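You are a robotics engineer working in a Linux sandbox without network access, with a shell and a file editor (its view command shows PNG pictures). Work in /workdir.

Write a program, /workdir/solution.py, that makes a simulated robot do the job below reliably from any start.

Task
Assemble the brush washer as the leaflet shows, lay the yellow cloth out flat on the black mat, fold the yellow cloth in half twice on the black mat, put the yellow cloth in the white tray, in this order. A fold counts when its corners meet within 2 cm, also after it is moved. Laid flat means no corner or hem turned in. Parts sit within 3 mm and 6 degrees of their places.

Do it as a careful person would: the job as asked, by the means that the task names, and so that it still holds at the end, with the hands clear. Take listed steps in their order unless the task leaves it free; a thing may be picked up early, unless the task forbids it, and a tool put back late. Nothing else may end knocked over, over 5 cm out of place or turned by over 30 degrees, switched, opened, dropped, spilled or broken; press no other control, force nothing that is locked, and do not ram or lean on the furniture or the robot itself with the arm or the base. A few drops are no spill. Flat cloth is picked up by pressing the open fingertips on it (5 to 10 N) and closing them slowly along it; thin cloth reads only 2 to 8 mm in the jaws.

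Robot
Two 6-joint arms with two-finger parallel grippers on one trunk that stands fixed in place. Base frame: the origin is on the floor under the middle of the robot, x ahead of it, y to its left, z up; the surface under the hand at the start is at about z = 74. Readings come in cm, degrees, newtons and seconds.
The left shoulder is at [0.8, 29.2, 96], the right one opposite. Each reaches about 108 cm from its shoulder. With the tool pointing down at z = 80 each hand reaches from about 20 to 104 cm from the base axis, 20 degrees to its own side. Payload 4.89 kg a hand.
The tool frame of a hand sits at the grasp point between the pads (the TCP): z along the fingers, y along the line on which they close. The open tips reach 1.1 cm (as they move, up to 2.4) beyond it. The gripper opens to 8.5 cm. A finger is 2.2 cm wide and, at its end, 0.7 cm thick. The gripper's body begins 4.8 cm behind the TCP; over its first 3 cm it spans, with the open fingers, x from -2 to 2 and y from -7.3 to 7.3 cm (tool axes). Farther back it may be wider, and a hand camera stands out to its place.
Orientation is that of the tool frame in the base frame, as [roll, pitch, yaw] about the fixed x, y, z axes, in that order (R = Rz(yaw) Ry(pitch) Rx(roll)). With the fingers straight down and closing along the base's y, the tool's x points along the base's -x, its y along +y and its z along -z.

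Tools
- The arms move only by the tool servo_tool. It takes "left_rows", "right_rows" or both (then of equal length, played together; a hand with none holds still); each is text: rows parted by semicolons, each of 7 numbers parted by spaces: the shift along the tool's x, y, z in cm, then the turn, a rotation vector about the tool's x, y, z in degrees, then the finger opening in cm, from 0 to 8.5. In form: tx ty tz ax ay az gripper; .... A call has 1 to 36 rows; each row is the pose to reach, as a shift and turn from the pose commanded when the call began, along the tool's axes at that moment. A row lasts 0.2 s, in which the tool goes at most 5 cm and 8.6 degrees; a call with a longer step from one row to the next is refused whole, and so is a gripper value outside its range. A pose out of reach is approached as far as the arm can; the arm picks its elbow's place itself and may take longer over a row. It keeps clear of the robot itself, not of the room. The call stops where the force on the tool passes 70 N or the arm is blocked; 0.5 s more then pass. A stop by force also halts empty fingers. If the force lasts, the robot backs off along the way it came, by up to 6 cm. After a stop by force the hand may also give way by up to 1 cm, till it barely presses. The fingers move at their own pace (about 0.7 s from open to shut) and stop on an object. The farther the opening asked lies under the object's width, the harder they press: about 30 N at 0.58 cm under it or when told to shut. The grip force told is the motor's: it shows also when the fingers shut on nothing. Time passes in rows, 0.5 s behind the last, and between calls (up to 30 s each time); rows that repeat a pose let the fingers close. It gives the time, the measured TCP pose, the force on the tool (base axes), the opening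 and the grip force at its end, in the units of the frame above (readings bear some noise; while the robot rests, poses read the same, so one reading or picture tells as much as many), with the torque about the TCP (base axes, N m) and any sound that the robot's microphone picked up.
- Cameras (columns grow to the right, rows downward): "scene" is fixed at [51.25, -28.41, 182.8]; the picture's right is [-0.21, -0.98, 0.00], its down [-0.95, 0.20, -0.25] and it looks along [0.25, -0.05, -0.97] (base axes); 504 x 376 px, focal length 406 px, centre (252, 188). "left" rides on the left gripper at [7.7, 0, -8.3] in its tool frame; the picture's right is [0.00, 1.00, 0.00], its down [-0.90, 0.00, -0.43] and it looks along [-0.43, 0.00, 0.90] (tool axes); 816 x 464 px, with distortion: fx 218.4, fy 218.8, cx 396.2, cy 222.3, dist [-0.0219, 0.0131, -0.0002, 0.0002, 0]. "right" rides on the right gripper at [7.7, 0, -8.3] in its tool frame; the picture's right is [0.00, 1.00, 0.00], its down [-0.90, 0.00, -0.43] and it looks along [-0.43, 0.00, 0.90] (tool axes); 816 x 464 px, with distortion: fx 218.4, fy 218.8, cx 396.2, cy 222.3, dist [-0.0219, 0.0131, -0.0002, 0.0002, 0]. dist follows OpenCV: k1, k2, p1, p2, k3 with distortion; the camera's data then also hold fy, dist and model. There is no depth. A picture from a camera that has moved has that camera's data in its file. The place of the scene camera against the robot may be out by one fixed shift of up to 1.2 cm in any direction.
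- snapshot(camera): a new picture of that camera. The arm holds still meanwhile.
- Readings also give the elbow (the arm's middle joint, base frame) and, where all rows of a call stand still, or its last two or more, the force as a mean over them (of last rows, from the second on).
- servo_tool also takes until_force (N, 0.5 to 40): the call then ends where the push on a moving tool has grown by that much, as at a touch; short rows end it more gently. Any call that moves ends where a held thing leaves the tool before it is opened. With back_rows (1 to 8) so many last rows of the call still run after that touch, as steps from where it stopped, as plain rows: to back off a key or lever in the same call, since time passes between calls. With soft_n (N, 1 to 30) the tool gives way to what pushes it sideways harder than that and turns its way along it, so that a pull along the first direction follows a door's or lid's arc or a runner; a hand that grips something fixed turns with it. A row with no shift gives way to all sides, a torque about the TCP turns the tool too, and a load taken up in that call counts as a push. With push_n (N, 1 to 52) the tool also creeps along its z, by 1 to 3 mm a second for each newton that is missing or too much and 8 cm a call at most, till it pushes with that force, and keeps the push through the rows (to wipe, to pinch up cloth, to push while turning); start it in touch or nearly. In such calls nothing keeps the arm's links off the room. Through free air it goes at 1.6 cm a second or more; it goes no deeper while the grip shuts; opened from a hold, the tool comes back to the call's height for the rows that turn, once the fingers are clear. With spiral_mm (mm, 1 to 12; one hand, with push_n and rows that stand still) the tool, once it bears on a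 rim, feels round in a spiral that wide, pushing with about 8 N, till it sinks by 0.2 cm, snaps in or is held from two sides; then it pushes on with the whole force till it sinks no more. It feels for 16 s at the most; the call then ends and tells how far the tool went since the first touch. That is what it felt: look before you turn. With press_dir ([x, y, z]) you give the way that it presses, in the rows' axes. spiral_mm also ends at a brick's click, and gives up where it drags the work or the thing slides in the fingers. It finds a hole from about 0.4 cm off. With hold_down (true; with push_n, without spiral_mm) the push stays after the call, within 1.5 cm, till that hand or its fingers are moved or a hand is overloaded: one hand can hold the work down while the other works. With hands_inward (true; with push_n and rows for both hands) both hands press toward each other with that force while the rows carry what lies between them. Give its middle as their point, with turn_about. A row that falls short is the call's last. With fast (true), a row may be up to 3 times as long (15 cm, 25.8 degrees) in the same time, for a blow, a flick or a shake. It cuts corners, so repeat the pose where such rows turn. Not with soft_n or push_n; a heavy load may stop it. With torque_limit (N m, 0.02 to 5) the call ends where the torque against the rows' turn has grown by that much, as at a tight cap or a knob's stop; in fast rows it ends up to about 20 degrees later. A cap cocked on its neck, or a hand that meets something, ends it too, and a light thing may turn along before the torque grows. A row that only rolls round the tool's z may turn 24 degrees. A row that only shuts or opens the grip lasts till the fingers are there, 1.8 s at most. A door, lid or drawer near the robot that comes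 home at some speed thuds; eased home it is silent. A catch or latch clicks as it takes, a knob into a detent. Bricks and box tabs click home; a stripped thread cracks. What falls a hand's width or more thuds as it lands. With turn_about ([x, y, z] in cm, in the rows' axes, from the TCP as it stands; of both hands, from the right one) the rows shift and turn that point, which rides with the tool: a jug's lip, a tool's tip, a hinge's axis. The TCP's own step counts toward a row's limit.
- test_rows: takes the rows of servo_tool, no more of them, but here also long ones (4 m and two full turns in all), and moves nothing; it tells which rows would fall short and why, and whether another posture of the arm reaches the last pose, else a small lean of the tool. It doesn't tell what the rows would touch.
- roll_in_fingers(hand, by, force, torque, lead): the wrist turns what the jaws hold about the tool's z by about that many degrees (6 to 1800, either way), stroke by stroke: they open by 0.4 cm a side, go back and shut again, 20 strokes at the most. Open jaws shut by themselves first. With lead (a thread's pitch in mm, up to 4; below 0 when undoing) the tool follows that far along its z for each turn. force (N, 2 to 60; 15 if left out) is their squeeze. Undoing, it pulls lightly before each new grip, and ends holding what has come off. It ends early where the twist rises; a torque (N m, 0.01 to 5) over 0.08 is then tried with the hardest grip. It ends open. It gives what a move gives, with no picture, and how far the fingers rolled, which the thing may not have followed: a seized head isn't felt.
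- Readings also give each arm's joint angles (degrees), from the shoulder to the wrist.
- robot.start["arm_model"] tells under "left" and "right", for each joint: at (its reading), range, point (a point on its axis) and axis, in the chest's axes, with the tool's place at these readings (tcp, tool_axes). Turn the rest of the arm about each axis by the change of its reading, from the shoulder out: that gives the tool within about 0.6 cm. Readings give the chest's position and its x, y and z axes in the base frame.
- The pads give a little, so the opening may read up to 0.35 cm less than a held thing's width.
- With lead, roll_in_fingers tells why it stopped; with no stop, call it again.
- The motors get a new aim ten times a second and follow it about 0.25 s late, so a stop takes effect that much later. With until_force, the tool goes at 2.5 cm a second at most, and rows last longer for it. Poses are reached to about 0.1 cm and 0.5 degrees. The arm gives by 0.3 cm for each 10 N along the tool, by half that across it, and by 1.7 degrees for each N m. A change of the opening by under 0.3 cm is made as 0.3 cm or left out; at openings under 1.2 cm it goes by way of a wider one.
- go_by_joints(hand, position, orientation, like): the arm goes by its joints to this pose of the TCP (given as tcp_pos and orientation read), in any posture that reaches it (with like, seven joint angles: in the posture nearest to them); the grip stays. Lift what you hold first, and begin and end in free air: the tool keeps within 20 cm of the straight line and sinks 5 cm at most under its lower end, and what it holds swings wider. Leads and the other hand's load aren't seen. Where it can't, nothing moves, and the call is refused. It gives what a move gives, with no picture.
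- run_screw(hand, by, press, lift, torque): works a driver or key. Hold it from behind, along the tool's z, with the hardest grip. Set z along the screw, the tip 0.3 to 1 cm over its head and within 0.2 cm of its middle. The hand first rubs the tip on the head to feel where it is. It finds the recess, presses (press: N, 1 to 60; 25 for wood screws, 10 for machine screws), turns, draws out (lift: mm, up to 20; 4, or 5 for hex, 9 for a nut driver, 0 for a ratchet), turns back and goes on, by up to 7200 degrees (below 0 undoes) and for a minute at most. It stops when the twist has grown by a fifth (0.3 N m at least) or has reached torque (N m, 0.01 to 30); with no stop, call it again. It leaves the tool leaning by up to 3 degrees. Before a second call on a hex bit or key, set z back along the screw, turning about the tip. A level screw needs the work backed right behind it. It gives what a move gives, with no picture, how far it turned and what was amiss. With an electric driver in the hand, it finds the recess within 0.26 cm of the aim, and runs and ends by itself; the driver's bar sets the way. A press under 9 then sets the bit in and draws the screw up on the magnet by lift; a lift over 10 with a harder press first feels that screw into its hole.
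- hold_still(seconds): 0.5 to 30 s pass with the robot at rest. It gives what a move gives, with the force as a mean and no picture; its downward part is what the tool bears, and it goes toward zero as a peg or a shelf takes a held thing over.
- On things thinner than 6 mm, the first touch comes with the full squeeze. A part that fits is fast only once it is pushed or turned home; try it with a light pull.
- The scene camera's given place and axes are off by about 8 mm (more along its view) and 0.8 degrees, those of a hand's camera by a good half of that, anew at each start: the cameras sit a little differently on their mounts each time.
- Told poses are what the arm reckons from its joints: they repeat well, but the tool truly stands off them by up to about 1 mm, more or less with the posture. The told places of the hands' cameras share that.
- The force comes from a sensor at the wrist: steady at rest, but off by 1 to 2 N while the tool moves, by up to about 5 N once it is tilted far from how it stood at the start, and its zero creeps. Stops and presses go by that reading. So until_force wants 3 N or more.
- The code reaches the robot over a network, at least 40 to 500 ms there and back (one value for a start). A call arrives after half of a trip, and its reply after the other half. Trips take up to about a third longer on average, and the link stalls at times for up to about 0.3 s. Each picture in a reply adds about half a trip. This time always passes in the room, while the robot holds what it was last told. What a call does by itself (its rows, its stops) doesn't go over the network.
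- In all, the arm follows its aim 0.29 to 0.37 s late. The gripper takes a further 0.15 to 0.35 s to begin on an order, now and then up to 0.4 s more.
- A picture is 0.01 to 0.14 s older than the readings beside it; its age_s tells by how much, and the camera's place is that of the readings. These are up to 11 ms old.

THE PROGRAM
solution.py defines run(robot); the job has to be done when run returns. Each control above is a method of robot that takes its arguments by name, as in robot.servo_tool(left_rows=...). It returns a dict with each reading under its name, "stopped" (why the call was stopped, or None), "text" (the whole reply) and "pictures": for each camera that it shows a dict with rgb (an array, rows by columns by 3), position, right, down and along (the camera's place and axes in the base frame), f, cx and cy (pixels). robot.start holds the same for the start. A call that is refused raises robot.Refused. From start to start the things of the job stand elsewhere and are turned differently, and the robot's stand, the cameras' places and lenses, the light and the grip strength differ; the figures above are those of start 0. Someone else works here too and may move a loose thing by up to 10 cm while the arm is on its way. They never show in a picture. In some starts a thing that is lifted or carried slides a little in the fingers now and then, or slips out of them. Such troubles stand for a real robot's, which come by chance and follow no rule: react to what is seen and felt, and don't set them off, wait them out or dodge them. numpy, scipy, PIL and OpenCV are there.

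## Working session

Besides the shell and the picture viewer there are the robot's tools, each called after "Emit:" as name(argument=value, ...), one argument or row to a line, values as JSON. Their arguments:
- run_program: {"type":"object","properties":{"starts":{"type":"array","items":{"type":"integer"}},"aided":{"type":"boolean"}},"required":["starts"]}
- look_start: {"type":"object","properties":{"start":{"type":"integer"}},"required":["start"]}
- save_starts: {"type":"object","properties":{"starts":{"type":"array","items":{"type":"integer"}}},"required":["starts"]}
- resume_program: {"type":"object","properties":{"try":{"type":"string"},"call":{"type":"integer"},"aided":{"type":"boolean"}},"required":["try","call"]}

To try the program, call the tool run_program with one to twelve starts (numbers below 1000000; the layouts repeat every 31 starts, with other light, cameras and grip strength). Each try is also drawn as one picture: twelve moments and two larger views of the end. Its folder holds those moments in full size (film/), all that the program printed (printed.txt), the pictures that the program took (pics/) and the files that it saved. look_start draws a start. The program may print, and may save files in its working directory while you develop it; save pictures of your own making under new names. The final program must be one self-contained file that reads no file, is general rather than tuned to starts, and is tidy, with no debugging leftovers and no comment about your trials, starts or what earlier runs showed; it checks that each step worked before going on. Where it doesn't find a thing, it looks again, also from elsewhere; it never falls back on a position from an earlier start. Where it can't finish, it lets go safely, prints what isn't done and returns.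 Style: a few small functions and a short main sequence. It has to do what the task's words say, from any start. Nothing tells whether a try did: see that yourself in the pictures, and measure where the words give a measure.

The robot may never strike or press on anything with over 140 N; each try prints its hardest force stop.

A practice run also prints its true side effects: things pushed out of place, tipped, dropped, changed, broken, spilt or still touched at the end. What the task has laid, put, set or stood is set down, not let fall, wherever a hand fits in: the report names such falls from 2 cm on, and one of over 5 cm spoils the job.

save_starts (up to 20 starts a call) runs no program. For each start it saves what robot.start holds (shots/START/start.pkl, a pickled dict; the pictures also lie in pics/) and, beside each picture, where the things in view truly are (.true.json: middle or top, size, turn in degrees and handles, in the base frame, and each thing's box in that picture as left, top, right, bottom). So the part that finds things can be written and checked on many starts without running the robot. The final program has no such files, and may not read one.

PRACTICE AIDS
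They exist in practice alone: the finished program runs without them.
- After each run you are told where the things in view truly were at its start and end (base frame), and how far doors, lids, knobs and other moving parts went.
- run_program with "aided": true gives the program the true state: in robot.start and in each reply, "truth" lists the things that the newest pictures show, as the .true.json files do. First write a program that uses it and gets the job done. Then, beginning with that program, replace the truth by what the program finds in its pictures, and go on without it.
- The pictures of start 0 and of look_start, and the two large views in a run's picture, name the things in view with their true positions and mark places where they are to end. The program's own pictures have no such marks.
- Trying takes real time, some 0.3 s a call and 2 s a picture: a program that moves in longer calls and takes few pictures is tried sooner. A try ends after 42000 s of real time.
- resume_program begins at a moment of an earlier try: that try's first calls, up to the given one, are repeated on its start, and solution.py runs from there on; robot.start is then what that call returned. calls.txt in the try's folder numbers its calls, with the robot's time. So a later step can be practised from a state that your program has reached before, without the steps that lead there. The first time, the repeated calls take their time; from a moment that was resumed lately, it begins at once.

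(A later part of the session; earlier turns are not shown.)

```bash
cd /workdir && for s in 42 47; do echo "=== $s"; sed -n '/FIT/,$p' runs/032_start$s/log.txt | cut -c1-260 | tail -50; done
```

```text
=== 42
#307 t721 put_down 
#309 t727 look open 0.26 share 0.25 sides [15.  14.9 14.7 14.4] z [0.2 1.  0.8 0.1] SPREAD 1.1 xy 1.0 x[ 0.5  0.2 -0.2 -0.4] y[ 0.3 -0.2 -0.2 -0.1]
#315 t740 find_tray FAILED the white tray was not found
Trying again: the white tray was not found
#315 t740 put_down 
#317 t746 look open 0.26 share 0.25 sides [15.  14.9 14.6 14.4] z [0.2 1.  0.8 0.1] SPREAD 1.1 xy 1.0 x[ 0.5  0.2 -0.2 -0.4] y[ 0.3 -0.2 -0.2 -0.1]
#323 t758 find_tray FAILED the white tray was not found
Trying again: the white tray was not found
#323 t758 put_down 
#325 t765 look open 0.26 share 0.25 sides [15.  14.8 14.6 14.4] z [0.2 1.  0.8 0.1] SPREAD 1.1 xy 1.0 x[ 0.5  0.2 -0.2 -0.4] y[ 0.3 -0.2 -0.2 -0.1]
#331 t777 find_tray FAILED the white tray was not found
Trying again: the white tray was not found
#331 t777 put_down 
#333 t783 look open 0.26 share 0.25 sides [15.  14.8 14.6 14.5] z [0.2 1.  0.8 0.1] SPREAD 1.1 xy 1.0 x[ 0.5  0.2 -0.2 -0.4] y[ 0.3 -0.2 -0.2 -0.1]
#339 t795 find_tray FAILED the white tray was not found
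Trying again: the white tray was not found
#339 t795 put_down 
#341 t802 look open 0.26 share 0.25 sides [15.  14.8 14.6 14.4] z [0.2 1.  0.8 0.1] SPREAD 1.1 xy 1.0 x[ 0.5  0.2 -0.2 -0.4] y[ 0.3 -0.2 -0.2 -0.1]
#347 t814 find_tray FAILED the white tray was not found
Trying again: the white tray was not found
#347 t814 put_down 
#349 t821 look open 0.26 share 0.25 sides [15.  14.8 14.6 14.4] z [0.2 1.  0.8 0.1] SPREAD 1.1 xy 1.0 x[ 0.5  0.2 -0.2 -0.4] y[ 0.3 -0.2 -0.2 -0.1]
#355 t833 find_tray FAILED the white tray was not found
Trying again: the white tray was not found
#355 t833 put_down 
#357 t839 look open 0.26 share 0.25 sides [15.  14.8 14.6 14.5] z [0.2 1.  0.8 0.1] SPREAD 1.1 xy 1.0 x[ 0.5  0.2 -0.2 -0.4] y[ 0.3 -0.2 -0.2 -0.1]
#363 t851 find_tray FAILED the white tray was not found
Trying again: the white tray was not found
#363 t851 put_down 
#365 t858 look open 0.26 share 0.25 sides [15.  14.8 14.6 14.4] z [0.2 1.  0.8 0.1] SPREAD 1.1 xy 1.0 x[ 0.5  0.2 -0.2 -0.4] y[ 0.3 -0.2 -0.2 -0.1]
#371 t870 find_tray FAILED the white tray was not found
Trying again: the white tray was not found
#371 t870 put_down 
#373 t877 look open 0.26 share 0.25 sides [15.  14.8 14.6 14.4] z [0.2 1.  0.8 0.1] SPREAD 1.1 xy 1.0 x[ 0.5  0.2 -0.2 -0.4] y[ 0.3 -0.2 -0.2 -0.1]
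#379 t889 find_tray FAILED the white tray was not found
Trying again: the white tray was not found
#379 t889 put_down 
#381 t895 look open 0.26 share 0.25 sides [15.  14.8 14.6 14.4] z [0.2 1.  0.8 0.1] SPREAD 1.1 xy 1.0 x[ 0.5  0.2 -0.2 -0.4] y[ 0.3 -0.2 -0.2 -0.1]
#387 t908 find_tray FAILED the white tray was not found
Trying again: the white tray was not found
#387 t908 put_down 
#389 t914 look open 0.26 share 0.25 sides [15.  14.9 14.7 14.4] z [0.2 1.  0.8 0.1] SPREAD 1.1 xy 1.0 x[ 0.5  0.2 -0.2 -0.4] y[ 0.3 -0.2 -0.2 -0.1]
#395 t926 find_tray FAILED the white tray was not found
Trying again: the white tray was not found
#395 t926 put_down 
#397 t933 look open 0.26 share 0.25 sides [15.  14.8 14.7 14.4] z [0.2 1.  0.8 0.1] SPREAD 1.1 xy 1.0 x[ 0.5  0.2 -0.2 -0.4] y[ 0.3 -0.2 -0.2 -0.1]
#403 t945 find_tray FAILED the white tray was not found
Trying again: the white tray was not found
#403 t945 put_down 
CAPPED
=== 47
#287 t616 put_down 
#289 t622 look open 0.26 share 0.26 sides [14.9 15.  15.  15. ] z [0.1 1.7 0.6 0.1] SPREAD 1.7 xy 0.8 x[ 0.3  0.3 -0.3 -0.2] y[ 0.3 -0.1 -0.3  0. ]
#295 t633 find_tray FAILED the white tray was not found
Trying again: the white tray was not found
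#295 t633 put_down 
#297 t639 look open 0.26 share 0.26 sides [14.9 15.  15.  15. ] z [0.1 1.7 0.6 0.1] SPREAD 1.7 xy 0.8 x[ 0.3  0.3 -0.3 -0.2] y[ 0.3 -0.1 -0.3  0. ]
#303 t651 find_tray FAILED the white tray was not found
Trying again: the white tray was not found
#303 t651 put_down 
#305 t657 look open 0.26 share 0.26 sides [14.9 15.  15.  14.9] z [0.1 1.7 0.6 0.1] SPREAD 1.7 xy 0.8 x[ 0.3  0.3 -0.3 -0.2] y[ 0.3 -0.1 -0.3  0. ]
#311 t668 find_tray FAILED the white tray was not found
Trying again: the white tray was not found
#311 t668 put_down 
#313 t674 look open 0.26 share 0.26 sides [14.9 15.  15.  15. ] z [0.1 1.7 0.6 0.1] SPREAD 1.7 xy 0.8 x[ 0.3  0.3 -0.3 -0.2] y[ 0.3 -0.1 -0.3  0. ]
#319 t686 find_tray FAILED the white tray was not found
Trying again: the white tray was not found
#319 t686 put_down 
#321 t692 look open 0.26 share 0.26 sides [14.9 15.  15.  14.9] z [0.1 1.7 0.6 0.1] SPREAD 1.7 xy 0.8 x[ 0.3  0.3 -0.3 -0.2] y[ 0.3 -0.1 -0.3  0. ]
#327 t703 find_tray FAILED the white tray was not found
Trying again: the white tray was not found
#327 t703 put_down 
#329 t710 look open 0.26 share 0.26 sides [14.9 15.  15.  14.9] z [0.1 1.7 0.6 0.1] SPREAD 1.7 xy 0.8 x[ 0.3  0.3 -0.3 -0.2] y[ 0.3 -0.1 -0.3  0. ]
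#335 t721 find_tray FAILED the white tray was not found
Trying again: the white tray was not found
#335 t721 put_down 
#337 t727 look open 0.26 share 0.26 sides [14.9 14.9 15.  15. ] z [0.1 1.7 0.6 0.1] SPREAD 1.7 xy 0.8 x[ 0.3  0.3 -0.3 -0.2] y[ 0.3 -0.1 -0.3  0. ]
#343 t738 find_tray FAILED the white tray was not found
Trying again: the white tray was not found
#343 t738 put_down 
#345 t745 look open 0.26 share 0.26 sides [14.9 15.  15.  15. ] z [0.1 1.7 0.6 0.1] SPREAD 1.7 xy 0.8 x[ 0.3  0.3 -0.3 -0.2] y[ 0.3 -0.1 -0.3  0. ]
#351 t756 find_tray FAILED the white tray was not found
Trying again: the white tray was not found
#351 t756 put_down 
#353 t762 look open 0.26 share 0.26 sides [14.9 14.9 15.  15. ] z [0.1 1.7 0.6 0.1] SPREAD 1.7 xy 0.8 x[ 0.3  0.3 -0.3 -0.2] y[ 0.3 -0.1 -0.3  0. ]
#359 t773 find_tray FAILED the white tray was not found
Trying again: the white tray was not found
#359 t773 put_down 
#361 t780 look open 0.26 share 0.26 sides [14.9 15.  15.  14.9] z [0.1 1.7 0.6 0.1] SPREAD 1.7 xy 0.8 x[ 0.3  0.3 -0.3 -0.2] y[ 0.3 -0.1 -0.3  0. ]
#367 t791 find_tray FAILED the white tray was not found
Trying again: the white tray was not found
#367 t791 put_down 
#369 t797 look open 0.26 share 0.26 sides [14.9 15.  15.  15. ] z [0.1 1.7 0.6 0.1] SPREAD 1.7 xy 0.8 x[ 0.3  0.3 -0.3 -0.2] y[ 0.3 -0.1 -0.3  0. ]
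#375 t808 find_tray FAILED the white tray was not found
Trying again: the white tray was not found
#375 t808 put_down 
#377 t815 look open 0.26 share 0.26 sides [14.9 15.  15.  14.9] z [0.1 1.7 0.6 0.1] SPREAD 1.7 xy 0.8 x[ 0.3  0.3 -0.3 -0.2] y[ 0.3 -0.1 -0.3  0. ]
#383 t826 find_tray FAILED the white tray was not found
Trying again: the white tray was not found
#383 t826 put_down 
CAPPED
```

```bash
cd /workdir && cat src/60_cloth.py
```

```text
# ---------------------------------------------------------------- spreading, folding and carrying the cloth

HANG, TIP = 31, 1.35
VEE, GUIDE = 18, 0.3


def inward_at(shape, corner):
    """The heading from a point of the outline into the cloth that lies round it."""
    ring = np.array([unit(heading) for heading in range(0, 360, 4)])
    outline = shape.points[:, :2].astype(np.float32)
    inside = [cv2.pointPolygonTest(outline, (corner + 5 * v)[:2].tolist(), False) > 0 for v in ring]
    return heading_of(ring[inside].sum(0))


def pair(left, right, twists):
    """Both hands with their tips at two points and their wrists apart; the cameras face outward, turned by the twists."""
    axis = heading_of(right - left)
    lean = 1.2 * max(25 - apart(left, right), 0) * unit(axis)
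    return {LEFT: Pose(left, axis + 180 - twists[0], lean), RIGHT: Pose(right, axis + twists[1], -lean)}


class Cloth:
    """The steps with the cloth. It is laid by drawing it up over the table's near edge, which smooths it."""

    def __init__(self, rig, mat):
        self.rig, self.mat = rig, at_height(mat, MAT_Z)
        self.near, self.left = mat[0] - MAT_SIZE[0] / 2, mat[1] + MAT_SIZE[1] / 2
        self.folds, self.layered, self.strokes, self.misses = 0, False, np.zeros(4, int), 0

    def look(self, *places):
        """The cloth's shape, seen from over the first of the places, or else of the table, where it shows."""
        for place in (*places, *(self.mat + offset for offset in ((-3, 2, 0), (-3, -30, 0), (-3, 20, 0)))):
            with contextlib.suppress(Failed):
                shape = self.look_over(place)
                low, high = shape.points.min(0), shape.points.max(0)
                cut_off = high[0] > place[0] + 17 or max(high[1] - place[1], place[1] - low[1]) > 27
                return self.look_over((low + high) / 2 + (1, 0, 0)) if cut_off else shape
        raise Failed('the yellow cloth was not found')

    def look_over(self, place):
        self.rig.travel({LEFT: Pose(self.mat + (-20, 50, 24), 110, opening=4),
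                         RIGHT: Pose(at_height(place, MAT_Z) + (7, 0, 25), 180, (-8, 0, 0), 8.5)})
        return Shape(silhouette(self.rig.look(RIGHT), place, 28, MAT_Z + 0.15 + 0.4 * (self.folds == 2)))

    def by_turns(self, *choices):
        """The first choice, and another one after each miss."""
        return choices[self.misses % len(choices)]

    def check_held(self):
        if min(map(self.rig.width, HANDS)) < SOME_CLOTH - 0.03:
            raise Failed('the cloth slipped out of the fingers')

    def span(self):
        return apart(self.rig.pose(LEFT).tip, self.rig.pose(RIGHT).tip)

    def abreast(self, x, y, z, span, twists):
        left = np.array([self.near + x, y, MAT_Z + z])
        return {hand: sideways(hand, pose, 1.2) for hand, pose in pair(left, left - (0, span, 0), twists).items()}

    def hang(self, y, span):
        """Lift the held edge and swing it round till the cloth hangs from hands that are side by side."""
        left, right = self.rig.pose(LEFT), self.rig.pose(RIGHT)
        axis = heading_of(right.tip - left.tip)
        twists = np.array([wrap(axis + 180 - left.heading), wrap(right.heading - axis)])
        square, ways = 180 * np.round(twists / 180), []
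        for share in np.linspace(0, 1, 5):
            tip = at_height(left.tip + (np.array([self.near + 7, y, 0]) - left.tip) * share, MAT_Z + HANG - 14 * (1 - share))
            ways.append(pair(tip, tip + span * unit(axis + wrap(-90 - axis) * share), twists + (square - twists) * share))
        self.rig.go(*ways, step=3)
        self.check_held()
        return square

    def spread(self, grips):
        """Hang the cloth from two grips, pull its top edge taut and lay it on the mat."""
        rig, inset = self.rig, 0.7 * grips[LEFT].inner
        y, end = self.left - 2.5 - inset, CLOTH + 2.8 - inset
        pinch_pair(rig, grips)
        square = self.hang(y, np.clip(self.span(), 15, CLOTH - 2 * inset - 2))
        rig.go({RIGHT: rig.pose(RIGHT).moved((0, self.span() - 31, 0))}, step=0.4, until_force=3)
        span = self.span() - 0.5
        ways = [(-9, HANG, 0), (-9, 8, 0), (11.5, 4, -30), (end - 3, 2.5, -45), (end, 0.7, -45)]
        rig.go(*(self.abreast(x, y, z, span, square + twist) for x, z, twist in ways), step=2.5)
        let_go(rig, {LEFT: 45, RIGHT: -45}, grips[LEFT].inner + 0.8, push_n=5)

    def fetch(self, shape, point, goal):
        """With the right hand, draw a point of the outline low over the mat to a goal."""
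        rig, inward = self.rig, inward_at(shape, point)
        pinch(rig, {RIGHT: Grip(RIGHT, point, inward, 230)})
        start = rig.pose(RIGHT)
        goal = start.but(tip=at_height(goal, MAT_Z + 0.7))
        rig.go({RIGHT: start.moved(1.2 * UP)}, {RIGHT: goal.moved(2 * UP)}, {RIGHT: goal}, step=2.5)
        let_go(rig, {RIGHT: inward + 180}, 4, push_n=5)

    def open_out(self, shape):
        """Spread the cloth from two neighbouring corners of its outline; where it lies in layers, by the top one."""
        left, right = extreme(shape.points, 125), extreme(shape.points, 235)
        if shape.share > 0.62:
            left, right = shape.tips[[0, 3]]
        elif apart(left, right) < 11:
            right = extreme(shape.points, 70)
        nearest = min(left, right, key=lambda point: point[0])
        if nearest[0] < self.near + 1:
            point = min(shape.points, key=lambda point: apart(point, (self.near + 9, nearest[1])))
            return self.fetch(shape, point, (max(point[0], self.near + 7) + 8, point[1]))
        peel = dict(outer=1.2, inner=5.2, layers=2) if self.layered and shape.share < 0.62 else {}
        if peel and apart(left, right) < 19:
            self.layered = False
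            pinch(self.rig, {RIGHT: Grip(RIGHT, left, inward_at(shape, left), 230, **peel)})
            return self.put_down()
        if not reaches(LEFT, Pose(left + 3 * unit(inward_at(shape, left)) + 2 * UP, 90)):
            return self.fetch(shape, left, (self.near + 6, self.left - 5))
        axis = heading_of(right - left)
        self.spread({LEFT: Grip(LEFT, left, inward_at(shape, left), axis + 180, **peel),
                     RIGHT: Grip(RIGHT, right, inward_at(shape, right), axis + 360, **peel)})
        self.layered, self.strokes = not peel, np.zeros(4, int)

    def smooth(self, shape, corners):
        """Iron corners that are turned in, beginning behind the flap; a tip that stays short is bent down."""
        for k in corners:
            if self.strokes[k] and shape.missing[k] < TIP:
                unroll(self.rig, shape.corners[k], shape.outward[k])
            else:
                way = np.clip(2 * shape.missing[k] + 2.5, 6.5, 12)
                iron(self.rig, shape.corners[k] - way * unit(shape.outward[k]), shape.outward[k])
            self.strokes[k] += 1

    def put_down(self):
        """Draw whatever the hands still hold onto the mat and let go."""
        rig = self.rig
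        holding = [hand for hand in HANDS if rig.opening[hand] == 0 and rig.width(hand) > SOME_CLOTH - 0.03]
        for hand in set(HANDS) - set(holding) if holding else ():
            with contextlib.suppress(Failed):
                rig.travel({hand: PARKED[hand]})
        low = all(rig.pose(hand).tip[2] < MAT_Z + 4 and rig.pose(hand).tip[0] > self.near for hand in holding)
        if len(holding) == 1 or not low:
            span = self.span() if len(holding) == 2 else 25
            y = self.left - (-8 if LEFT not in holding else 5 if RIGHT in holding else 12)
            end = 28 if LEFT in holding else 35
            lifted = {hand: rig.pose(hand).but(tip=at_height(rig.pose(hand).tip, MAT_Z + HANG)) for hand in holding}
            lefts = [np.array([self.near + x, y, MAT_Z + z]) for x, z in ((-7, HANG), (-7, 8), (end - 1, 3), (end, 1))]
            for way in [lifted] + [pair(left, left - (0, span, 0), (0, 0)) for left in lefts]:
                with contextlib.suppress(Failed):
                    rig.go({hand: way[hand] for hand in holding}, step=2.5)
        for hand in holding:
            with contextlib.suppress(Failed):
                let_go(rig, {hand: 0}, 4)

    def fold(self, y):
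        """Lift the cloth by both ends of its middle line, so that it hangs doubled, and lay it down like that."""
        rig = self.rig
        held = {hand: rig.pose(hand) for hand in HANDS}
        start = held[LEFT].tip
        turn = wrap(-90 - heading_of(held[RIGHT].tip - start))

        def hands(left, share=1):
            swing = spin(share * turn)
            return {hand: Pose(left + swing.apply(pose.tip - start) * (0.99, 0.99, 0), pose.heading + share * turn,
                               swing.apply(pose.lean)) for hand, pose in held.items()}

        ways = [np.array([self.near + x, y, MAT_Z + z]) for x, z in ((-7, 17), (-7, 6), (8, 4), (14, 2), (15, 1))]
        top = at_height(start, ways[0][2])
        rig.go(*(hands(top + (ways[0] - top) * share ** 2, share) for share in (0, 0.25, 0.5, 0.75)), *map(hands, ways), step=2.2)
        self.check_held()
        let_go(rig, {LEFT: 0, RIGHT: 0}, 3.5)
        self.folds += 1

    def first_fold(self, shape):
        left, right = (shape.corners[[0, 1]] + shape.corners[[3, 2]]) / 2
        axis = heading_of(right - left)
        inset = self.by_turns(1.5, 1.9, 1.2)
        pinch_layers(self.rig, {LEFT: Ridge(LEFT, left, axis, 90, inset), RIGHT: Ridge(RIGHT, right, axis + 180, 270, inset)},
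                     SOME_CLOTH)
        self.fold(self.left - 3)

    def raise_ridge(self, fold, hem):
        """Draw the pinched strip on till a ridge rises across it; the left fingers keep its crest in the middle."""
        rig, ahead = self.rig, unit(hem.inward)
        rig.travel({LEFT: hem.pose(4).backed(6)})
        for way, step in ((0.4, 1.2), (1.8, 0.4)):
            for grip in (hem, fold):
                grip.set_at(grip.point + way * ahead)
            rig.go({LEFT: hem.pose(4, GUIDE).moved(0.4 * ahead), RIGHT: fold.pose(0, 1.1)}, step=step, settle=1)
        rig.go({LEFT: hem.pose(4).backed(6).moved(ahead)})
        for _ in range(6):
            point, slack = hem_of(rig.look(LEFT), hem.point, hem.inward)
            hem.set_at(point)
            if slack > 2.8:
                return
            fold.set_at(fold.point + 0.5 * ahead)
            rig.go({RIGHT: fold.pose(0, 1.1)}, settle=1)

    def second_fold(self, shape):
        """Take the strip by the middle of its fold and, at the hems, by the ridge that runs out from there."""
        rig, (near, far) = self.rig, (shape.corners[[0, 3]] + shape.corners[[1, 2]]) / 2
        axis = heading_of(far - near)
        fold = Ridge(RIGHT, far, axis + 180, 180, self.by_turns(1.1, 0.8, 1.5), 2, VEE)
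        hem = Ridge(LEFT, near, axis, 180, 1.5, 2, VEE)
        pinch_layers(rig, {RIGHT: fold}, ALL_LAYERS)
        self.raise_ridge(fold, hem)
        rig.go({LEFT: hem.pose(6.5, 3)}, {LEFT: hem.pose(6.5, 0.5)}, step=1)
        rig.play({LEFT: [hem.pose(opening, 0.5) for opening in (*np.linspace(5.8, 1.2, 8), 0, 0, 0)]})
        if not ALL_LAYERS < rig.width(LEFT) < 0.7:
            unpinch(rig, {LEFT: hem, RIGHT: fold})
            raise Failed('the fingers did not catch both hems in one crease')
        self.fold(self.left - 5)
        self.neaten(self.look())

    def neaten(self, shape):
        """Square the stack of corners and press it down."""
        if shape.is_folded(2, leeway=2):
            tap(self.rig, shape.beside(0, 3, shape.turn + 180), shape.turn + 180, 2.0)
            shape = self.look()
            pat(self.rig, shape.tips[0], shape.outward[0])

    def find_tray(self):
        middle = self.mat + (0, -36, 0)
        views = [self.rig.look_from(RIGHT, middle + offset, heading)
                 for offset, heading in (((6, 3, 24), 180), ((-3, 3, 24), 100), ((-8, 3, 24), 20))]
        confidence, position, rotation = find_part(TRAY, views, middle[:2] - (16, 10), middle[:2] + (16, 12))
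        if confidence < 0.4:
            raise Failed('the white tray was not found')
        return position, wrap(heading_of(rotation.apply(unit(0))), 90)

    def stow(self, shape):
        """Gather the closed end of the second fold, which holds all layers, and tow the packet into the tray."""
        rig, (tray, turn) = self.rig, self.find_tray()
        grip = Edge(RIGHT, shape.beside(2, 1, shape.turn - 90), shape.turn + 90, 180, inner=4.4, layers=4)
        pinch_layers(rig, {RIGHT: grip}, ALL_LAYERS if self.misses < 2 else SOME_CLOTH)
        now, middle, ways = rig.pose(RIGHT), shape.corners.mean(0), []
        first = heading_of(now.tip - middle)
        last = first - shape.turn + turn - 90
        end = tray + apart(now.tip, middle) * unit(last)
        frame = np.array([now.tip, now.tip + 12 * unit(first), end - 30 * unit(last - 5), end])
        for t in np.linspace(0, 1, 25)[1:]:
            place = np.array([(1 - t) ** 3, 3 * t * (1 - t) ** 2, 3 * t ** 2 * (1 - t), t ** 3]) @ frame
            heading = heading_of(place - middle)
            middle = place - 7 * unit(heading)
            z = MAT_Z + np.interp(apart(place, end), (0, 2, 8, 20, 40), (1.2, 2, 4, 5, 3))
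            lean = 2.2 * max(self.mat[1] - 34 - place[1], 0) * unit(-90)
            ways.append({RIGHT: Pose(at_height(place, z), now.heading + heading - first, lean)})
        rig.go(*ways, step=2)
        let_go(rig, {RIGHT: grip.inward + 180 + heading - first}, grip.inner + 0.5)
        shape = self.look(tray + (-3, 5, 0))
        if abs(spin(-turn).apply(shape.points - tray)[:, :2]).max() > 13 or not shape.is_folded(2, leeway=2):
            self.folds, self.layered = 0, True
            raise Failed('the cloth does not lie folded in the tray')
        with contextlib.suppress(Failed):
            pat(rig, shape.tips[3], shape.outward[3])

    def next_step(self):
        """Look at the cloth and do what it needs next; returns whether it is in the tray."""
        shape = self.look()
        if self.folds and not shape.is_folded(self.folds):
            print('The fold is not neat; the cloth is opened again.')
            self.folds, self.layered = 0, True
        turned_in = np.flatnonzero((shape.missing > 0.55) & (self.strokes < 2 + (shape.missing < TIP)))
        if self.folds == 2:
            self.stow(shape)
            return True
        if self.folds == 1:
            self.second_fold(shape)
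        elif shape.share > 0.9 and len(turned_in):
            self.smooth(shape, turned_in)
        elif shape.is_whole() and shape.missing.max() < 1.5:
            self.first_fold(shape)
        else:
            self.open_out(shape)
        return False

    def fold_and_stow(self):
        for _ in range(40):
            try:
                if self.next_step():
                    return
                self.misses = 0
            except Failed as problem:
                print('Trying again:', problem)
                self.misses += 1
                self.put_down()
        raise Failed(f'the cloth is not {("laid flat and folded", "folded twice", "in the tray")[self.folds]}')
```

```bash
cd /workdir && cat src/00_head.py src/10_view.py src/20_parts_vision.py; diff dev/src_030/20_parts_vision.py src/20_parts_vision.py; ls runs/032_start42 | tail -30
```

```text
"""Assemble the brush washer, lay the cloth flat, fold it twice and put it in the tray.

Lengths are in cm and angles in degrees, in the base frame; a heading is an angle about z.
"""
import contextlib
import itertools
import re

import cv2
import numpy as np
from scipy.optimize import least_squares
from scipy.spatial.transform import Rotation as Rot

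LEFT, RIGHT = HANDS = ('left', 'right')
UP = np.array([0.0, 0.0, 1.0])
TABLE_Z = 74.0
MAT_Z = TABLE_Z + 0.2
MAT_SIZE = np.array([40.0, 42.0])


class Failed(Exception):
    """A step did not work out."""


def unit(heading):
    return np.array([np.cos(np.radians(heading)), np.sin(np.radians(heading)), 0.0])


def heading_of(v):
    return np.degrees(np.arctan2(v[1], v[0]))


def wrap(angle, period=360):
    return (angle + period / 2) % period - period / 2


def spin(heading):
    return Rot.from_euler('z', heading, degrees=True)


def at_height(p, z):
    return np.array([p[0], p[1], z], float)


def apart(a, b):
    return np.hypot(a[0] - b[0], a[1] - b[1])


# ---------------------------------------------------------------- pictures

class View:
    """A hand camera's picture. `mount` holds the camera's shift and turn on its hand, and the arm's shift."""
    CLEAR_ROWS = 258

    def __init__(self, picture, mount):
        self.rgb = np.asarray(picture['rgb'], np.float32)
        self.told = np.array(picture['position'], float)
        self.told_axes = np.array([picture[k] for k in ('right', 'down', 'along')], float).T
        self.focal = np.array([picture['f'], picture['fy']])
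        self.centre = np.array([picture['cx'], picture['cy']])
        self.dist = np.array(picture['dist'], float)
        self.mount = mount

    @property
    def eye(self):
        return self.told + self.told_axes @ self.mount[:3] + self.mount[6:]

    @property
    def axes(self):
        return self.told_axes @ Rot.from_rotvec(self.mount[3:6], degrees=True).as_matrix()

    def pixels(self, points):
        q = (np.asarray(points, float) - self.eye) @ self.axes
        x, y = np.moveaxis(np.clip(q[..., :2] / np.maximum(q[..., 2:], 1e-3), -3, 3), -1, 0)
        k1, k2, p1, p2, k3 = self.dist
        r2 = x * x + y * y
        k = 1 + r2 * (k1 + r2 * (k2 + r2 * k3))
        bent = [x * k + 2 * p1 * x * y + p2 * (r2 + 2 * x * x), y * k + p1 * (r2 + 2 * y * y) + 2 * p2 * x * y]
        return np.stack(bent, -1) * self.focal + self.centre

    def clear(self, uv, margin=2):
        """Which pixels lie in the picture and clear of the open gripper."""
        u, v = uv[..., 0], uv[..., 1]
        return (u > margin) & (u < self.rgb.shape[1] - 1 - margin) & (v > margin) & (v < self.CLEAR_ROWS - margin)

    def colours(self, uv):
        return cv2.remap(self.rgb, uv.astype(np.float32), None, cv2.INTER_LINEAR)

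    def normals(self, points, along):
        """Pixels of points on edges, and the edges' unit normals in the picture."""
        uv = self.pixels(points)
        t = self.pixels(points + 0.05 * along) - uv
        return uv, t[:, ::-1] * [1, -1] / (np.linalg.norm(t, axis=1, keepdims=True) + 1e-9)

    def profiles(self, uv, normals, reach):
        offsets = np.arange(-reach, reach + 0.1, 0.5)
        return offsets, self.colours(uv[:, None] + offsets[:, None] * normals[:, None])


class Plan:
    """A square-celled map of a level plane; rows run along x and columns along y."""

    def __init__(self, low, high, z, cell):
        self.low, self.cell = np.array(low[:2], float), cell
        x, y = np.meshgrid(np.arange(low[0], high[0], cell), np.arange(low[1], high[1], cell), indexing='ij')
        self.points = np.stack([x, y, np.full_like(x, z)], -1)

    def draw(self, view):
        uv = view.pixels(self.points)
        return view.colours(uv), view.clear(uv)


def peaks(strength, offsets):
    """Offset of each row's highest value, to a fraction of a step."""
    k = np.clip(strength.argmax(1), 1, strength.shape[1] - 2)
    a, b, c = (strength[np.arange(len(k)), k + i] for i in (-1, 0, 1))
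    return offsets[k] + np.clip((a - c) / (2 * (a - 2 * b + c) - 1e-9), -1, 1) * (offsets[1] - offsets[0])


def mat_rim(mat, eye=None):
    """Points round the mat (x, y, heading), with the rim's direction and the outward direction at each."""
    points, along, outward = [], [], []
    for k in range(4):
        out, side = unit(mat[2] + 90 * k), unit(mat[2] + 90 * k + 90)
        middle = at_height(mat, MAT_Z) + out * MAT_SIZE[k % 2] / 2
        if eye is not None and (eye - middle) @ out > 0:
            middle[2] = TABLE_Z
        s = np.linspace(-0.48, 0.48, 40) * MAT_SIZE[1 - k % 2]
        points.append(middle + s[:, None] * side)
        along += [side] * len(s)
        outward += [out] * len(s)
    return np.vstack(points), np.array(along), np.array(outward)


def find_mat(view):
    """The mat's rough place: the rectangle that is darkest inside its rim and brightest outside."""
    plan = Plan((40, -85), (125, 20), MAT_Z, 0.5)
    rgb, seen = plan.draw(view)
    light = np.log(rgb.min(2) + 10)
    light = np.where(seen, light - np.median(light[seen]), 0).astype(np.float32)
    best = (0.3, None)
    for turn in range(-44, 46, 2):
        points, _, outward = mat_rim((0, 0, turn))
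        kernel = np.zeros((129, 129), np.float32)
        for side in (-1, 1):
            np.add.at(kernel, tuple(np.rint((points + 0.8 * side * outward)[:, :2] / plan.cell + 64).astype(int).T), side)
        score = cv2.filter2D(light, -1, kernel / len(points), borderType=cv2.BORDER_CONSTANT)
        if score.max() > best[0]:
            best = (score.max(), np.append(plan.points.reshape(-1, 3)[score.argmax(), :2], turn))
    return best[1]


def rim_pixels(view, mat, reach):
    """Where the mat's rim shows: which rim points, their pixels and the rim's normals there."""
    points, along, outward = mat_rim(mat, view.eye)
    uv, normals = view.normals(points, along)
    normals *= np.sign(((view.pixels(points + 0.05 * outward) - uv) * normals).sum(1))[:, None]
    offsets, rgb = view.profiles(uv, normals, reach + 2)
    light = rgb.mean(2)
    shift = peaks(light[:, 4:] - light[:, :-4], offsets[2:-2])
    uv = uv + shift[:, None] * normals
    inside, outside = (view.colours((uv + side * 3 * normals)[None])[0] for side in (-1, 1))
    good = view.clear(uv, 5) & (abs(shift) < reach - 0.5) & (outside.min(1) > 1.4 * inside.max(1) + 10)
    return good, uv[good], normals[good]


def calibrate(views, mounts, mat):
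    """Fit both cameras' mounts and the mat's place to the mat's rim in all views; returns the mat."""
    def misfit(x, found):
        mounts[LEFT][:], mounts[RIGHT][:] = x[3:12], x[12:]
        errors = [((view.pixels(mat_rim(x[:3], view.eye)[0][good]) - uv) * normals).sum(1)
                  for view, (good, uv, normals) in zip(views, found)]
        return np.concatenate(errors + [x[3:] * np.tile([1, 1, 1, 1.5, 1.5, 1.5, 3, 3, 4], 2)])

    x = np.concatenate([mat, mounts[LEFT], mounts[RIGHT]])
    for reach in (12, 5, 3):
        found = [rim_pixels(view, x[:3], reach) for view in views]
        x = least_squares(misfit, x, args=(found,), loss='cauchy', f_scale=reach / 6).x
        errors = misfit(x, found)
    if len(errors) < 40 * len(views) or np.median(abs(errors)) > 0.6:
        raise Failed('the cameras could not be set against the mat')
    return x[:3]


# ---------------------------------------------------------------- finding the washer's parts

def lightness(rgb):
    return np.log(rgb.mean(-1) + 10)


def ribbing(rgb):
    light = lightness(rgb)
    fine = abs(light - cv2.GaussianBlur(light, (0, 0), 0.7))
    return cv2.GaussianBlur(fine / (fine + 0.005), (0, 0), 1.5)


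def tealness(rgb):
    return np.clip((rgb[..., 1] - rgb[..., 0]) / (rgb[..., 1] + 20), 0, 0.3)


def orangeness(rgb):
    return np.clip((rgb[..., 0] - 1.5 * rgb[..., 1] - 15) / (rgb[..., 0] + 20), 0, 0.12)


class Part:
    """A rigid part made of boxes (x0, x1, y0, y1, z0, z1) about the middle of its foot.

    `pattern` holds the patches (x0, x1, y0, y1, value) that `shade` shows on the plane at height `face`.
    """

    def __init__(self, name, boxes, shade, face, pattern, symmetry):
        self.name, self.shade, self.face, self.pattern, self.symmetry = name, shade, face, pattern, symmetry
        self.boxes = np.array(boxes, float).reshape(-1, 3, 2)
        self.size = np.ptp(self.boxes, axis=(0, 2))
        points, along = [], []
        for box, k, sides in itertools.product(self.boxes, range(3), itertools.product((0, 1), repeat=2)):
            a, b = np.eye(3)[[(k + 1) % 3, (k + 2) % 3]]
            start = a * box[(k + 1) % 3, sides[0]] + b * box[(k + 2) % 3, sides[1]]
            p = start + np.arange(box[k, 0] + 0.2, box[k, 1] - 0.1, 0.3)[:, None] * np.eye(3)[k]
            filled = sum(self.distance(p + 0.01 * (i * a + j * b)) <= 0 for i in (-1, 1) for j in (-1, 1))
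            points += list(p[filled % 2 == 1])
            along += [np.eye(3)[k]] * int((filled % 2).sum())
        self.edges, self.along = np.array(points), np.array(along)

    def distance(self, points):
        out = np.maximum(self.boxes[..., 0] - points[:, None], points[:, None] - self.boxes[..., 1])
        return np.linalg.norm(np.maximum(out, 0), axis=2).min(1)

    def hides(self, points, eye):
        """Which points the part hides from the eye; both in the part's own frame."""
        t = (self.boxes[None] - points[:, None, :, None]) / (eye - points + 1e-9)[:, None, :, None]
        enter, leave = np.maximum(t.min(3).max(2), 0.004), t.max(3).min(2)
        return (leave > enter + 0.001).any(1)

    def turned(self, rotvec):
        """The part of one colour laid on another side: as a part of its own, and its pose in that part's frame."""
        turn = Rot.from_rotvec(rotvec, degrees=True)
        boxes = np.sort(turn.as_matrix().round() @ self.boxes, 2)
        low, high = boxes.min((0, 2)), boxes.max((0, 2))
        foot, (x, y, z) = -at_height((low + high) / 2, low[2]), (high - low) / (2, 2, 1)
        pattern = [(-x - 1, x + 1, -y - 1, y + 1, 0), (-x, x, -y, y, 1)]
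        return Part(self.name, boxes + foot[:, None], self.shade, z, pattern, 180), foot, turn


BASE = Part('base', [(-5.5, 5.5, -3.4, 3.4, 0, 1), (-5.5, 5.5, -3.4, -2.73, 1, 2.2), (-5.5, 5.5, 2.73, 3.4, 1, 2.2),
                     (-5.5, -4.73, -2.73, 2.73, 1, 2.2), (0.73, 2.6, -2.73, 2.73, 1, 2.2),
                     (4.06, 5.5, -2.73, 2.73, 1, 2.2)], lightness, 2.2,
            [(-5.8, 5.8, -3.7, 3.7, 0.5), (-5.5, 5.5, -3.4, 3.4, 0), (-4.7, 0.7, -2.7, 2.7, -0.7),
             (-4, 0, -2, 2, -0.3), (2.6, 4.1, -2.7, 2.7, -0.8)], 360)
TANK = Part('tank', [(-2.7, 2.7, -2.7, 2.7, 0, 0.3), (-2.7, 2.7, -2.7, -2.4, 0.3, 4.4), (-2.7, 2.7, 2.4, 2.7, 0.3, 4.4),
                     (-2.7, -2.4, -2.4, 2.4, 0.3, 4.4), (2.4, 2.7, -2.4, 2.4, 0.3, 4.4)], tealness, 4.4,
            [(-3.5, 3.5, -3.5, 3.5, 0), (-2.7, 2.7, -2.7, 2.7, 1)], 90)
PLATE = Part('plate', [(-2.3, 2.3, -2.3, 2.3, 0, 0.45), (-0.3, 0.3, -0.8, 0.8, 0.45, 5.8), (-1.95, -0.8, -2, 2, 0.45, 0.5),
                       (0.8, 1.95, -2, 2, 0.45, 0.5)], ribbing, 0.5,
             [(-3.5, 3.5, -3.5, 3.5, 0), (-2.4, 2.4, -2.4, 2.4, 1), (-0.7, 0.7, -2.1, 2.1, 0.4)], 180)
REST = Part('rest', [(-0.7, 0.7, -2.7, 2.7, 0, 3.3)] + [(-0.7, 0.7, y - 0.35, y + 0.35, 3.3, 4.1)
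                                                        for y in (-2.35, -0.78, 0.78, 2.35)], orangeness, 3.6,
            [(-1.8, 1.8, -3.6, 3.6, 0), (-0.7, 0.7, -2.7, 2.7, 1)], 180)
PARTS = (BASE, TANK, PLATE, REST)
POSTURES = {part: [part.turned(np.multiply(axis, 90)) for axis in axes]
            for part, axes in ((TANK, ((0, 0, 0), (1, 0, 0))), (REST, ((0, 0, 0), (1, 0, 0), (0, 1, 0))))}
TRAY = Part('tray', [(-11, 11, y - 0.2, y + 0.2, 0, 2) for y in (-10.8, 10.8)]
            + [(x - 0.2, x + 0.2, -10.6, 10.6, 0, 2) for x in (-10.8, 10.8)], lightness, 2.0,
            [(-11, 11, -11, 11, 1), (-10.55, 10.55, -10.55, 10.55, -0.6), (-9.9, 9.9, -9.9, 9.9, np.nan)], 90)


def match_pattern(part, views, low, high, foot=TABLE_Z):
    """The best places of the part's pattern between two corners, each as (match, position, heading)."""
    plan = Plan(np.array(low[:2]) - 5, np.array(high[:2]) + 5, foot + part.face, 0.15)
    maps = [(part.shade(rgb), seen) for rgb, seen in map(plan.draw, views)]
    count = sum(seen.astype(np.float32) for _, seen in maps)
    if part.shade is lightness:
        blur = lambda m: cv2.GaussianBlur(m.astype(np.float32), (0, 0), 25)
        maps = [(m - blur(m * seen) / (blur(seen) + 1e-3), seen) for m, seen in maps]
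    image = (sum(m * seen for m, seen in maps) / np.maximum(count, 1)).astype(np.float32)
    allowed = (count > 0) & (plan.points[..., :2] >= low[:2]).all(2) & (plan.points[..., :2] <= high[:2]).all(2)
    n = int(np.hypot(*part.pattern[0][1:4:2]) / plan.cell)
    x, y = np.mgrid[-n:n + 1, -n:n + 1] * plan.cell
    turns, matches = range(0, part.symmetry, 5), []
    for turn in turns:
        (c, s, _), pattern = unit(turn), np.full(x.shape, np.nan, np.float32)
        u, v = c * x + s * y, c * y - s * x
        for x0, x1, y0, y1, value in part.pattern:
            pattern[(u > x0) & (u < x1) & (v > y0) & (v < y1)] = value
        window = np.isfinite(pattern) / np.isfinite(pattern).sum()
        pattern = np.nan_to_num((pattern - np.nanmean(pattern)) / np.nanstd(pattern))
        spread = cv2.filter2D(image ** 2, -1, window) - cv2.filter2D(image, -1, window) ** 2
        matches.append(cv2.filter2D(image, -1, pattern * window) / np.sqrt(np.maximum(spread, 0) + 0.02 ** 2))
    best, which = np.max(matches, 0) * allowed, np.argmax(matches, 0)
    tops = np.argwhere((best == cv2.dilate(best, np.ones((11, 11)))) & (best > 0.3))
    return sorted(((best[i, j], at_height(plan.points[i, j], foot), turns[which[i, j]]) for i, j in tops),
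                  key=lambda top: -top[0])[:12]


def edge_steps(part, view, position, rotation, others):
    """The part's edge points that show, their pixels and normals, and how the colour steps across each."""
    points = rotation.apply(part.edges) + position
    shown = view.clear(view.pixels(points), 4)
    for thing, p, r in [(part, position, rotation), *others]:
        shown &= ~thing.hides(r.inv().apply(points - p), r.inv().apply(view.eye - p))
    if shown.sum() < 8:
        return None
    uv, normals = view.normals(points[shown], rotation.apply(part.along[shown]))
    rgb = cv2.GaussianBlur(np.log(view.profiles(uv, normals, 20)[1] + 15), (1, 3), 0)
    step = np.linalg.norm(rgb[:, 3:] - rgb[:, :-3], axis=2)
    return points[shown], uv, normals, np.sqrt(step / (step + 0.5)).astype(np.float32)


def fit_edges(part, views, position, rotation, span, others=()):
    """Shift and turn the part till its edges lie on edges in the views: (support, contrast, position, rotation)."""
    grid = np.array(list(itertools.product(np.linspace(-1, 1, 13), repeat=3)))
    for width in (span, span / 4):
        total, support = np.zeros(len(grid)), []
        for view in views:
            if steps := edge_steps(part, view, position, rotation, others):
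                points, uv, normals, strength = steps
                moves = [unit(0), unit(90), np.cross(UP, points - position) / 3]
                slope = np.array([((view.pixels(points + width * m) - uv) * normals).sum(1) for m in moves])
                columns = (2 * grid @ slope + (strength.shape[1] - 1) / 2).astype(np.float32)
                rows = np.broadcast_to(np.arange(len(uv), dtype=np.float32), columns.shape).copy()
                total += cv2.remap(strength, columns, rows, cv2.INTER_CUBIC, borderMode=cv2.BORDER_REPLICATE).sum(1)
                middle = strength.shape[1] // 2
                support += list(strength[:, middle - 1:middle + 1].mean(1) > np.median(strength, axis=1) * 1.3)
        if not support:
            return 0, 0, position, rotation
        change = grid[total.argmax()] * width
        position, rotation = position + at_height(change, 0), spin(np.degrees(change[2] / 3)) * rotation
    return np.mean(support), total.max() / len(support), position, rotation


def gap(points, radii, things):
    return min([(part.distance(r.inv().apply(points - p)) - radii).min() for part, p, r in things], default=9)


def find_part(part, views, low, high, others=()):
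    """The standing part's likeliest pose between two corners: (confidence, position, rotation)."""
    found = [(0, None, None)]
    for match, position, turn in match_pattern(part, views, low, high):
        if gap(position[None], 0, others) > part.size[:2].min() / 2 and found[-1][0] < 0.8:
            support, _, position, rotation = fit_edges(part, views, position, spin(turn), 0.6, others)
            found.append(((support + match) / 2, position, rotation))
    return max(found, key=lambda f: f[0])


def find_posture(part, views, low, high, others):
    """As find_part, but the part may have toppled, even onto the base: the pose whose edges stand out most."""
    found = [(0, 0, None, None)]
    for (shape, foot, turn), on_base in itertools.product(POSTURES[part], (False, True)):
        places = [place for place in match_pattern(shape, views, low, high, TABLE_Z + on_base * BASE.face)
                  if on_base == (gap(at_height(place[1], TABLE_Z + 0.1)[None], 0, others) == 0)]
        for (match, position, heading), flip in itertools.product(places[:2], (0, 180)):
            rotation = spin(heading + flip)
            for span in (0.8, 0.3):
                support, contrast, position, rotation = fit_edges(shape, views, position, rotation, span, others)
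            found.append((contrast, (support + match) / 2, position + rotation.apply(foot), rotation * turn))
    return max(found, key=lambda f: f[0])[1:]
8a9,14
> def ribbing(rgb):
>     light = lightness(rgb)
>     fine = abs(light - cv2.GaussianBlur(light, (0, 0), 0.7))
>     return cv2.GaussianBlur(fine / (fine + 0.005), (0, 0), 1.5)
> 
> 
66,68c72,73
<                        (0.8, 1.95, -2, 2, 0.45, 0.5)], lightness, 0.5,
<              [(-3, 3, -3, 3, -0.2), (-2.3, 2.3, -2.3, 2.3, 0), (-2, 2, -2.1, 2.1, -1), (-0.8, 0.8, -2.1, 2.1, 0),
<               (-0.8, 0.8, -0.9, 0.9, -0.7)], 180)
---
>                        (0.8, 1.95, -2, 2, 0.45, 0.5)], ribbing, 0.5,
>              [(-3.5, 3.5, -3.5, 3.5, 0), (-2.4, 2.4, -2.4, 2.4, 1), (-0.7, 0.7, -2.1, 2.1, 0.4)], 180)
143a149,152
> def gap(points, radii, things):
>     return min([(part.distance(r.inv().apply(points - p)) - radii).min() for part, p, r in things], default=9)
> 
> 
148c157
<         if all(thing.distance(r.inv().apply([position - p]))[0] > part.size[:2].min() / 2 for thing, p, r in others):
---
>         if gap(position[None], 0, others) > part.size[:2].min() / 2 and found[-1][0] < 0.8:
150,152c159
<             found.append((support * 0.7 + match * 0.3, position, rotation))
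<             if found[-1][0] > 0.8:
<                 break
---
>             found.append(((support + match) / 2, position, rotation))
157c164
<     """As find_part, but the part may have toppled: of all its postures, the one whose edges stand out most."""
---
>     """As find_part, but the part may have toppled, even onto the base: the pose whose edges stand out most."""
159,160c166,169
<     for shape, foot, turn in POSTURES[part]:
<         for (match, position, heading), flip in itertools.product(match_pattern(shape, views, low, high)[:2], (0, 180)):
---
>     for (shape, foot, turn), on_base in itertools.product(POSTURES[part], (False, True)):
>         places = [place for place in match_pattern(shape, views, low, high, TABLE_Z + on_base * BASE.face)
>                   if on_base == (gap(at_height(place[1], TABLE_Z + 0.1)[None], 0, others) == 0)]
>         for (match, position, heading), flip in itertools.product(places[:2], (0, 180)):
164c173
<             found.append((contrast, support * 0.7 + match * 0.3, position + rotation.apply(foot), rotation * turn))
---
>             found.append((contrast, (support + match) / 2, position + rotation.apply(foot), rotation * turn))
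136_look_r.pkl
137_findtray_r.jpg
137_findtray_r.pkl
138_findtray_r.jpg
138_findtray_r.pkl
139_findtray_r.jpg
139_findtray_r.pkl
140_look_r.jpg
140_look_r.pkl
141_findtray_r.jpg
141_findtray_r.pkl
142_findtray_r.jpg
142_findtray_r.pkl
143_findtray_r.jpg
143_findtray_r.pkl
144_look_r.jpg
144_look_r.pkl
145_findtray_r.jpg
145_findtray_r.pkl
146_findtray_r.jpg
146_findtray_r.pkl
147_findtray_r.jpg
147_findtray_r.pkl
calls.txt
film
film.png
log.txt
pics
printed.txt
solution.py
```

```bash
cd /workdir && sed -i 's/for part, p, r in things\], default=9)/for part, p, r in things], default=99)/' src/20_parts_vision.py && grep -n "gap(" src/*.py; cat dev/ld.py | head -40; cat dev/cl.sh
```

```text
src/20_parts_vision.py:149:def gap(points, radii, things):
src/20_parts_vision.py:157:        if gap(position[None], 0, others) > part.size[:2].min() / 2 and found[-1][0] < 0.8:
src/20_parts_vision.py:168:                  if on_base == (gap(at_height(place[1], TABLE_Z + 0.1)[None], 0, others) == 0)]
src/30_assembly.py:95:            room = min([gap(outline(*spot), 0, self.besides(part))]
src/30_assembly.py:96:                       + [gap(outline(*thing), 0, [spot]) for thing in self.besides(part)])
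src/30_assembly.py:111:        room = min(gap(points, radii, self.besides(part)), (points[16:, 2] - radii[16:] - 4.5 * beside).min() - TABLE_Z - 2)
src/30_assembly.py:170:            room = min(gap(swept, 0, obstacles), swept[:, 2].min() - TABLE_Z + 0.3)
src/30_assembly.py:171:            if room > HOVER - 0.3 and min(gap(*hand_balls(pose), obstacles) for pose in poses) > 0.75:
import sys,pickle,glob,time,os,numpy as np
exec(''.join(open(f).read() for f in sorted(glob.glob('/workdir/src/[0-8]*.py'))))
np.set_printoptions(precision=2,suppress=True,linewidth=200)
N={'base':'brush washer base','tank':'rinsing tank','plate':'scrubbing plate','rest':'notched brush rest','tray':'white tray'}
def load(f,mount=None):
    d=pickle.load(open(f[:-3]+'pkl','rb')); d['rgb']=cv2.imread(f[:-3]+'jpg')[:,:,::-1]
    v=View(d,d.get('mount',np.zeros(9)) if mount is None else mount); v.d=d; v.hand=LEFT if f[-5]=='l' else RIGHT; return v
def true(v,part):
    t=v.d['truth'][N[part.name]]; return part,np.array(t['centre'])-[0,0,part.size[2]/2],spin(t['yaw'])
#!/bin/bash
# cloth part of the log, compact
r=$1; shift; for s in "$@"; do echo "== $s"; sed '1,/FIT/d' runs/${r}_start$s/log.txt | grep -v 'find_tray\|laid\|STOP.*left the tool\|put_down\|FAILED\|tap moved' | sed -E 's/look open//; s/SPREAD/S/; s/ true \[[^]]*\]//; s/pinch_once/P/; s/ \([-0-9.]+:[-0-9.]+\)//g; s/PAIRS.*//; s/sides //; s/share //; s/^#[0-9]+ t[0-9]+ (P|iron|pat|spread|fetch)/~\1/; s/ t[0-9]+//; s/  +/ /g; s/\[ /[/g; s/ \]/]/g' | cut -c1-135 | tr '\n' '|' | sed -E 's/\|([^~])/\n\1/g'; echo; done
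```

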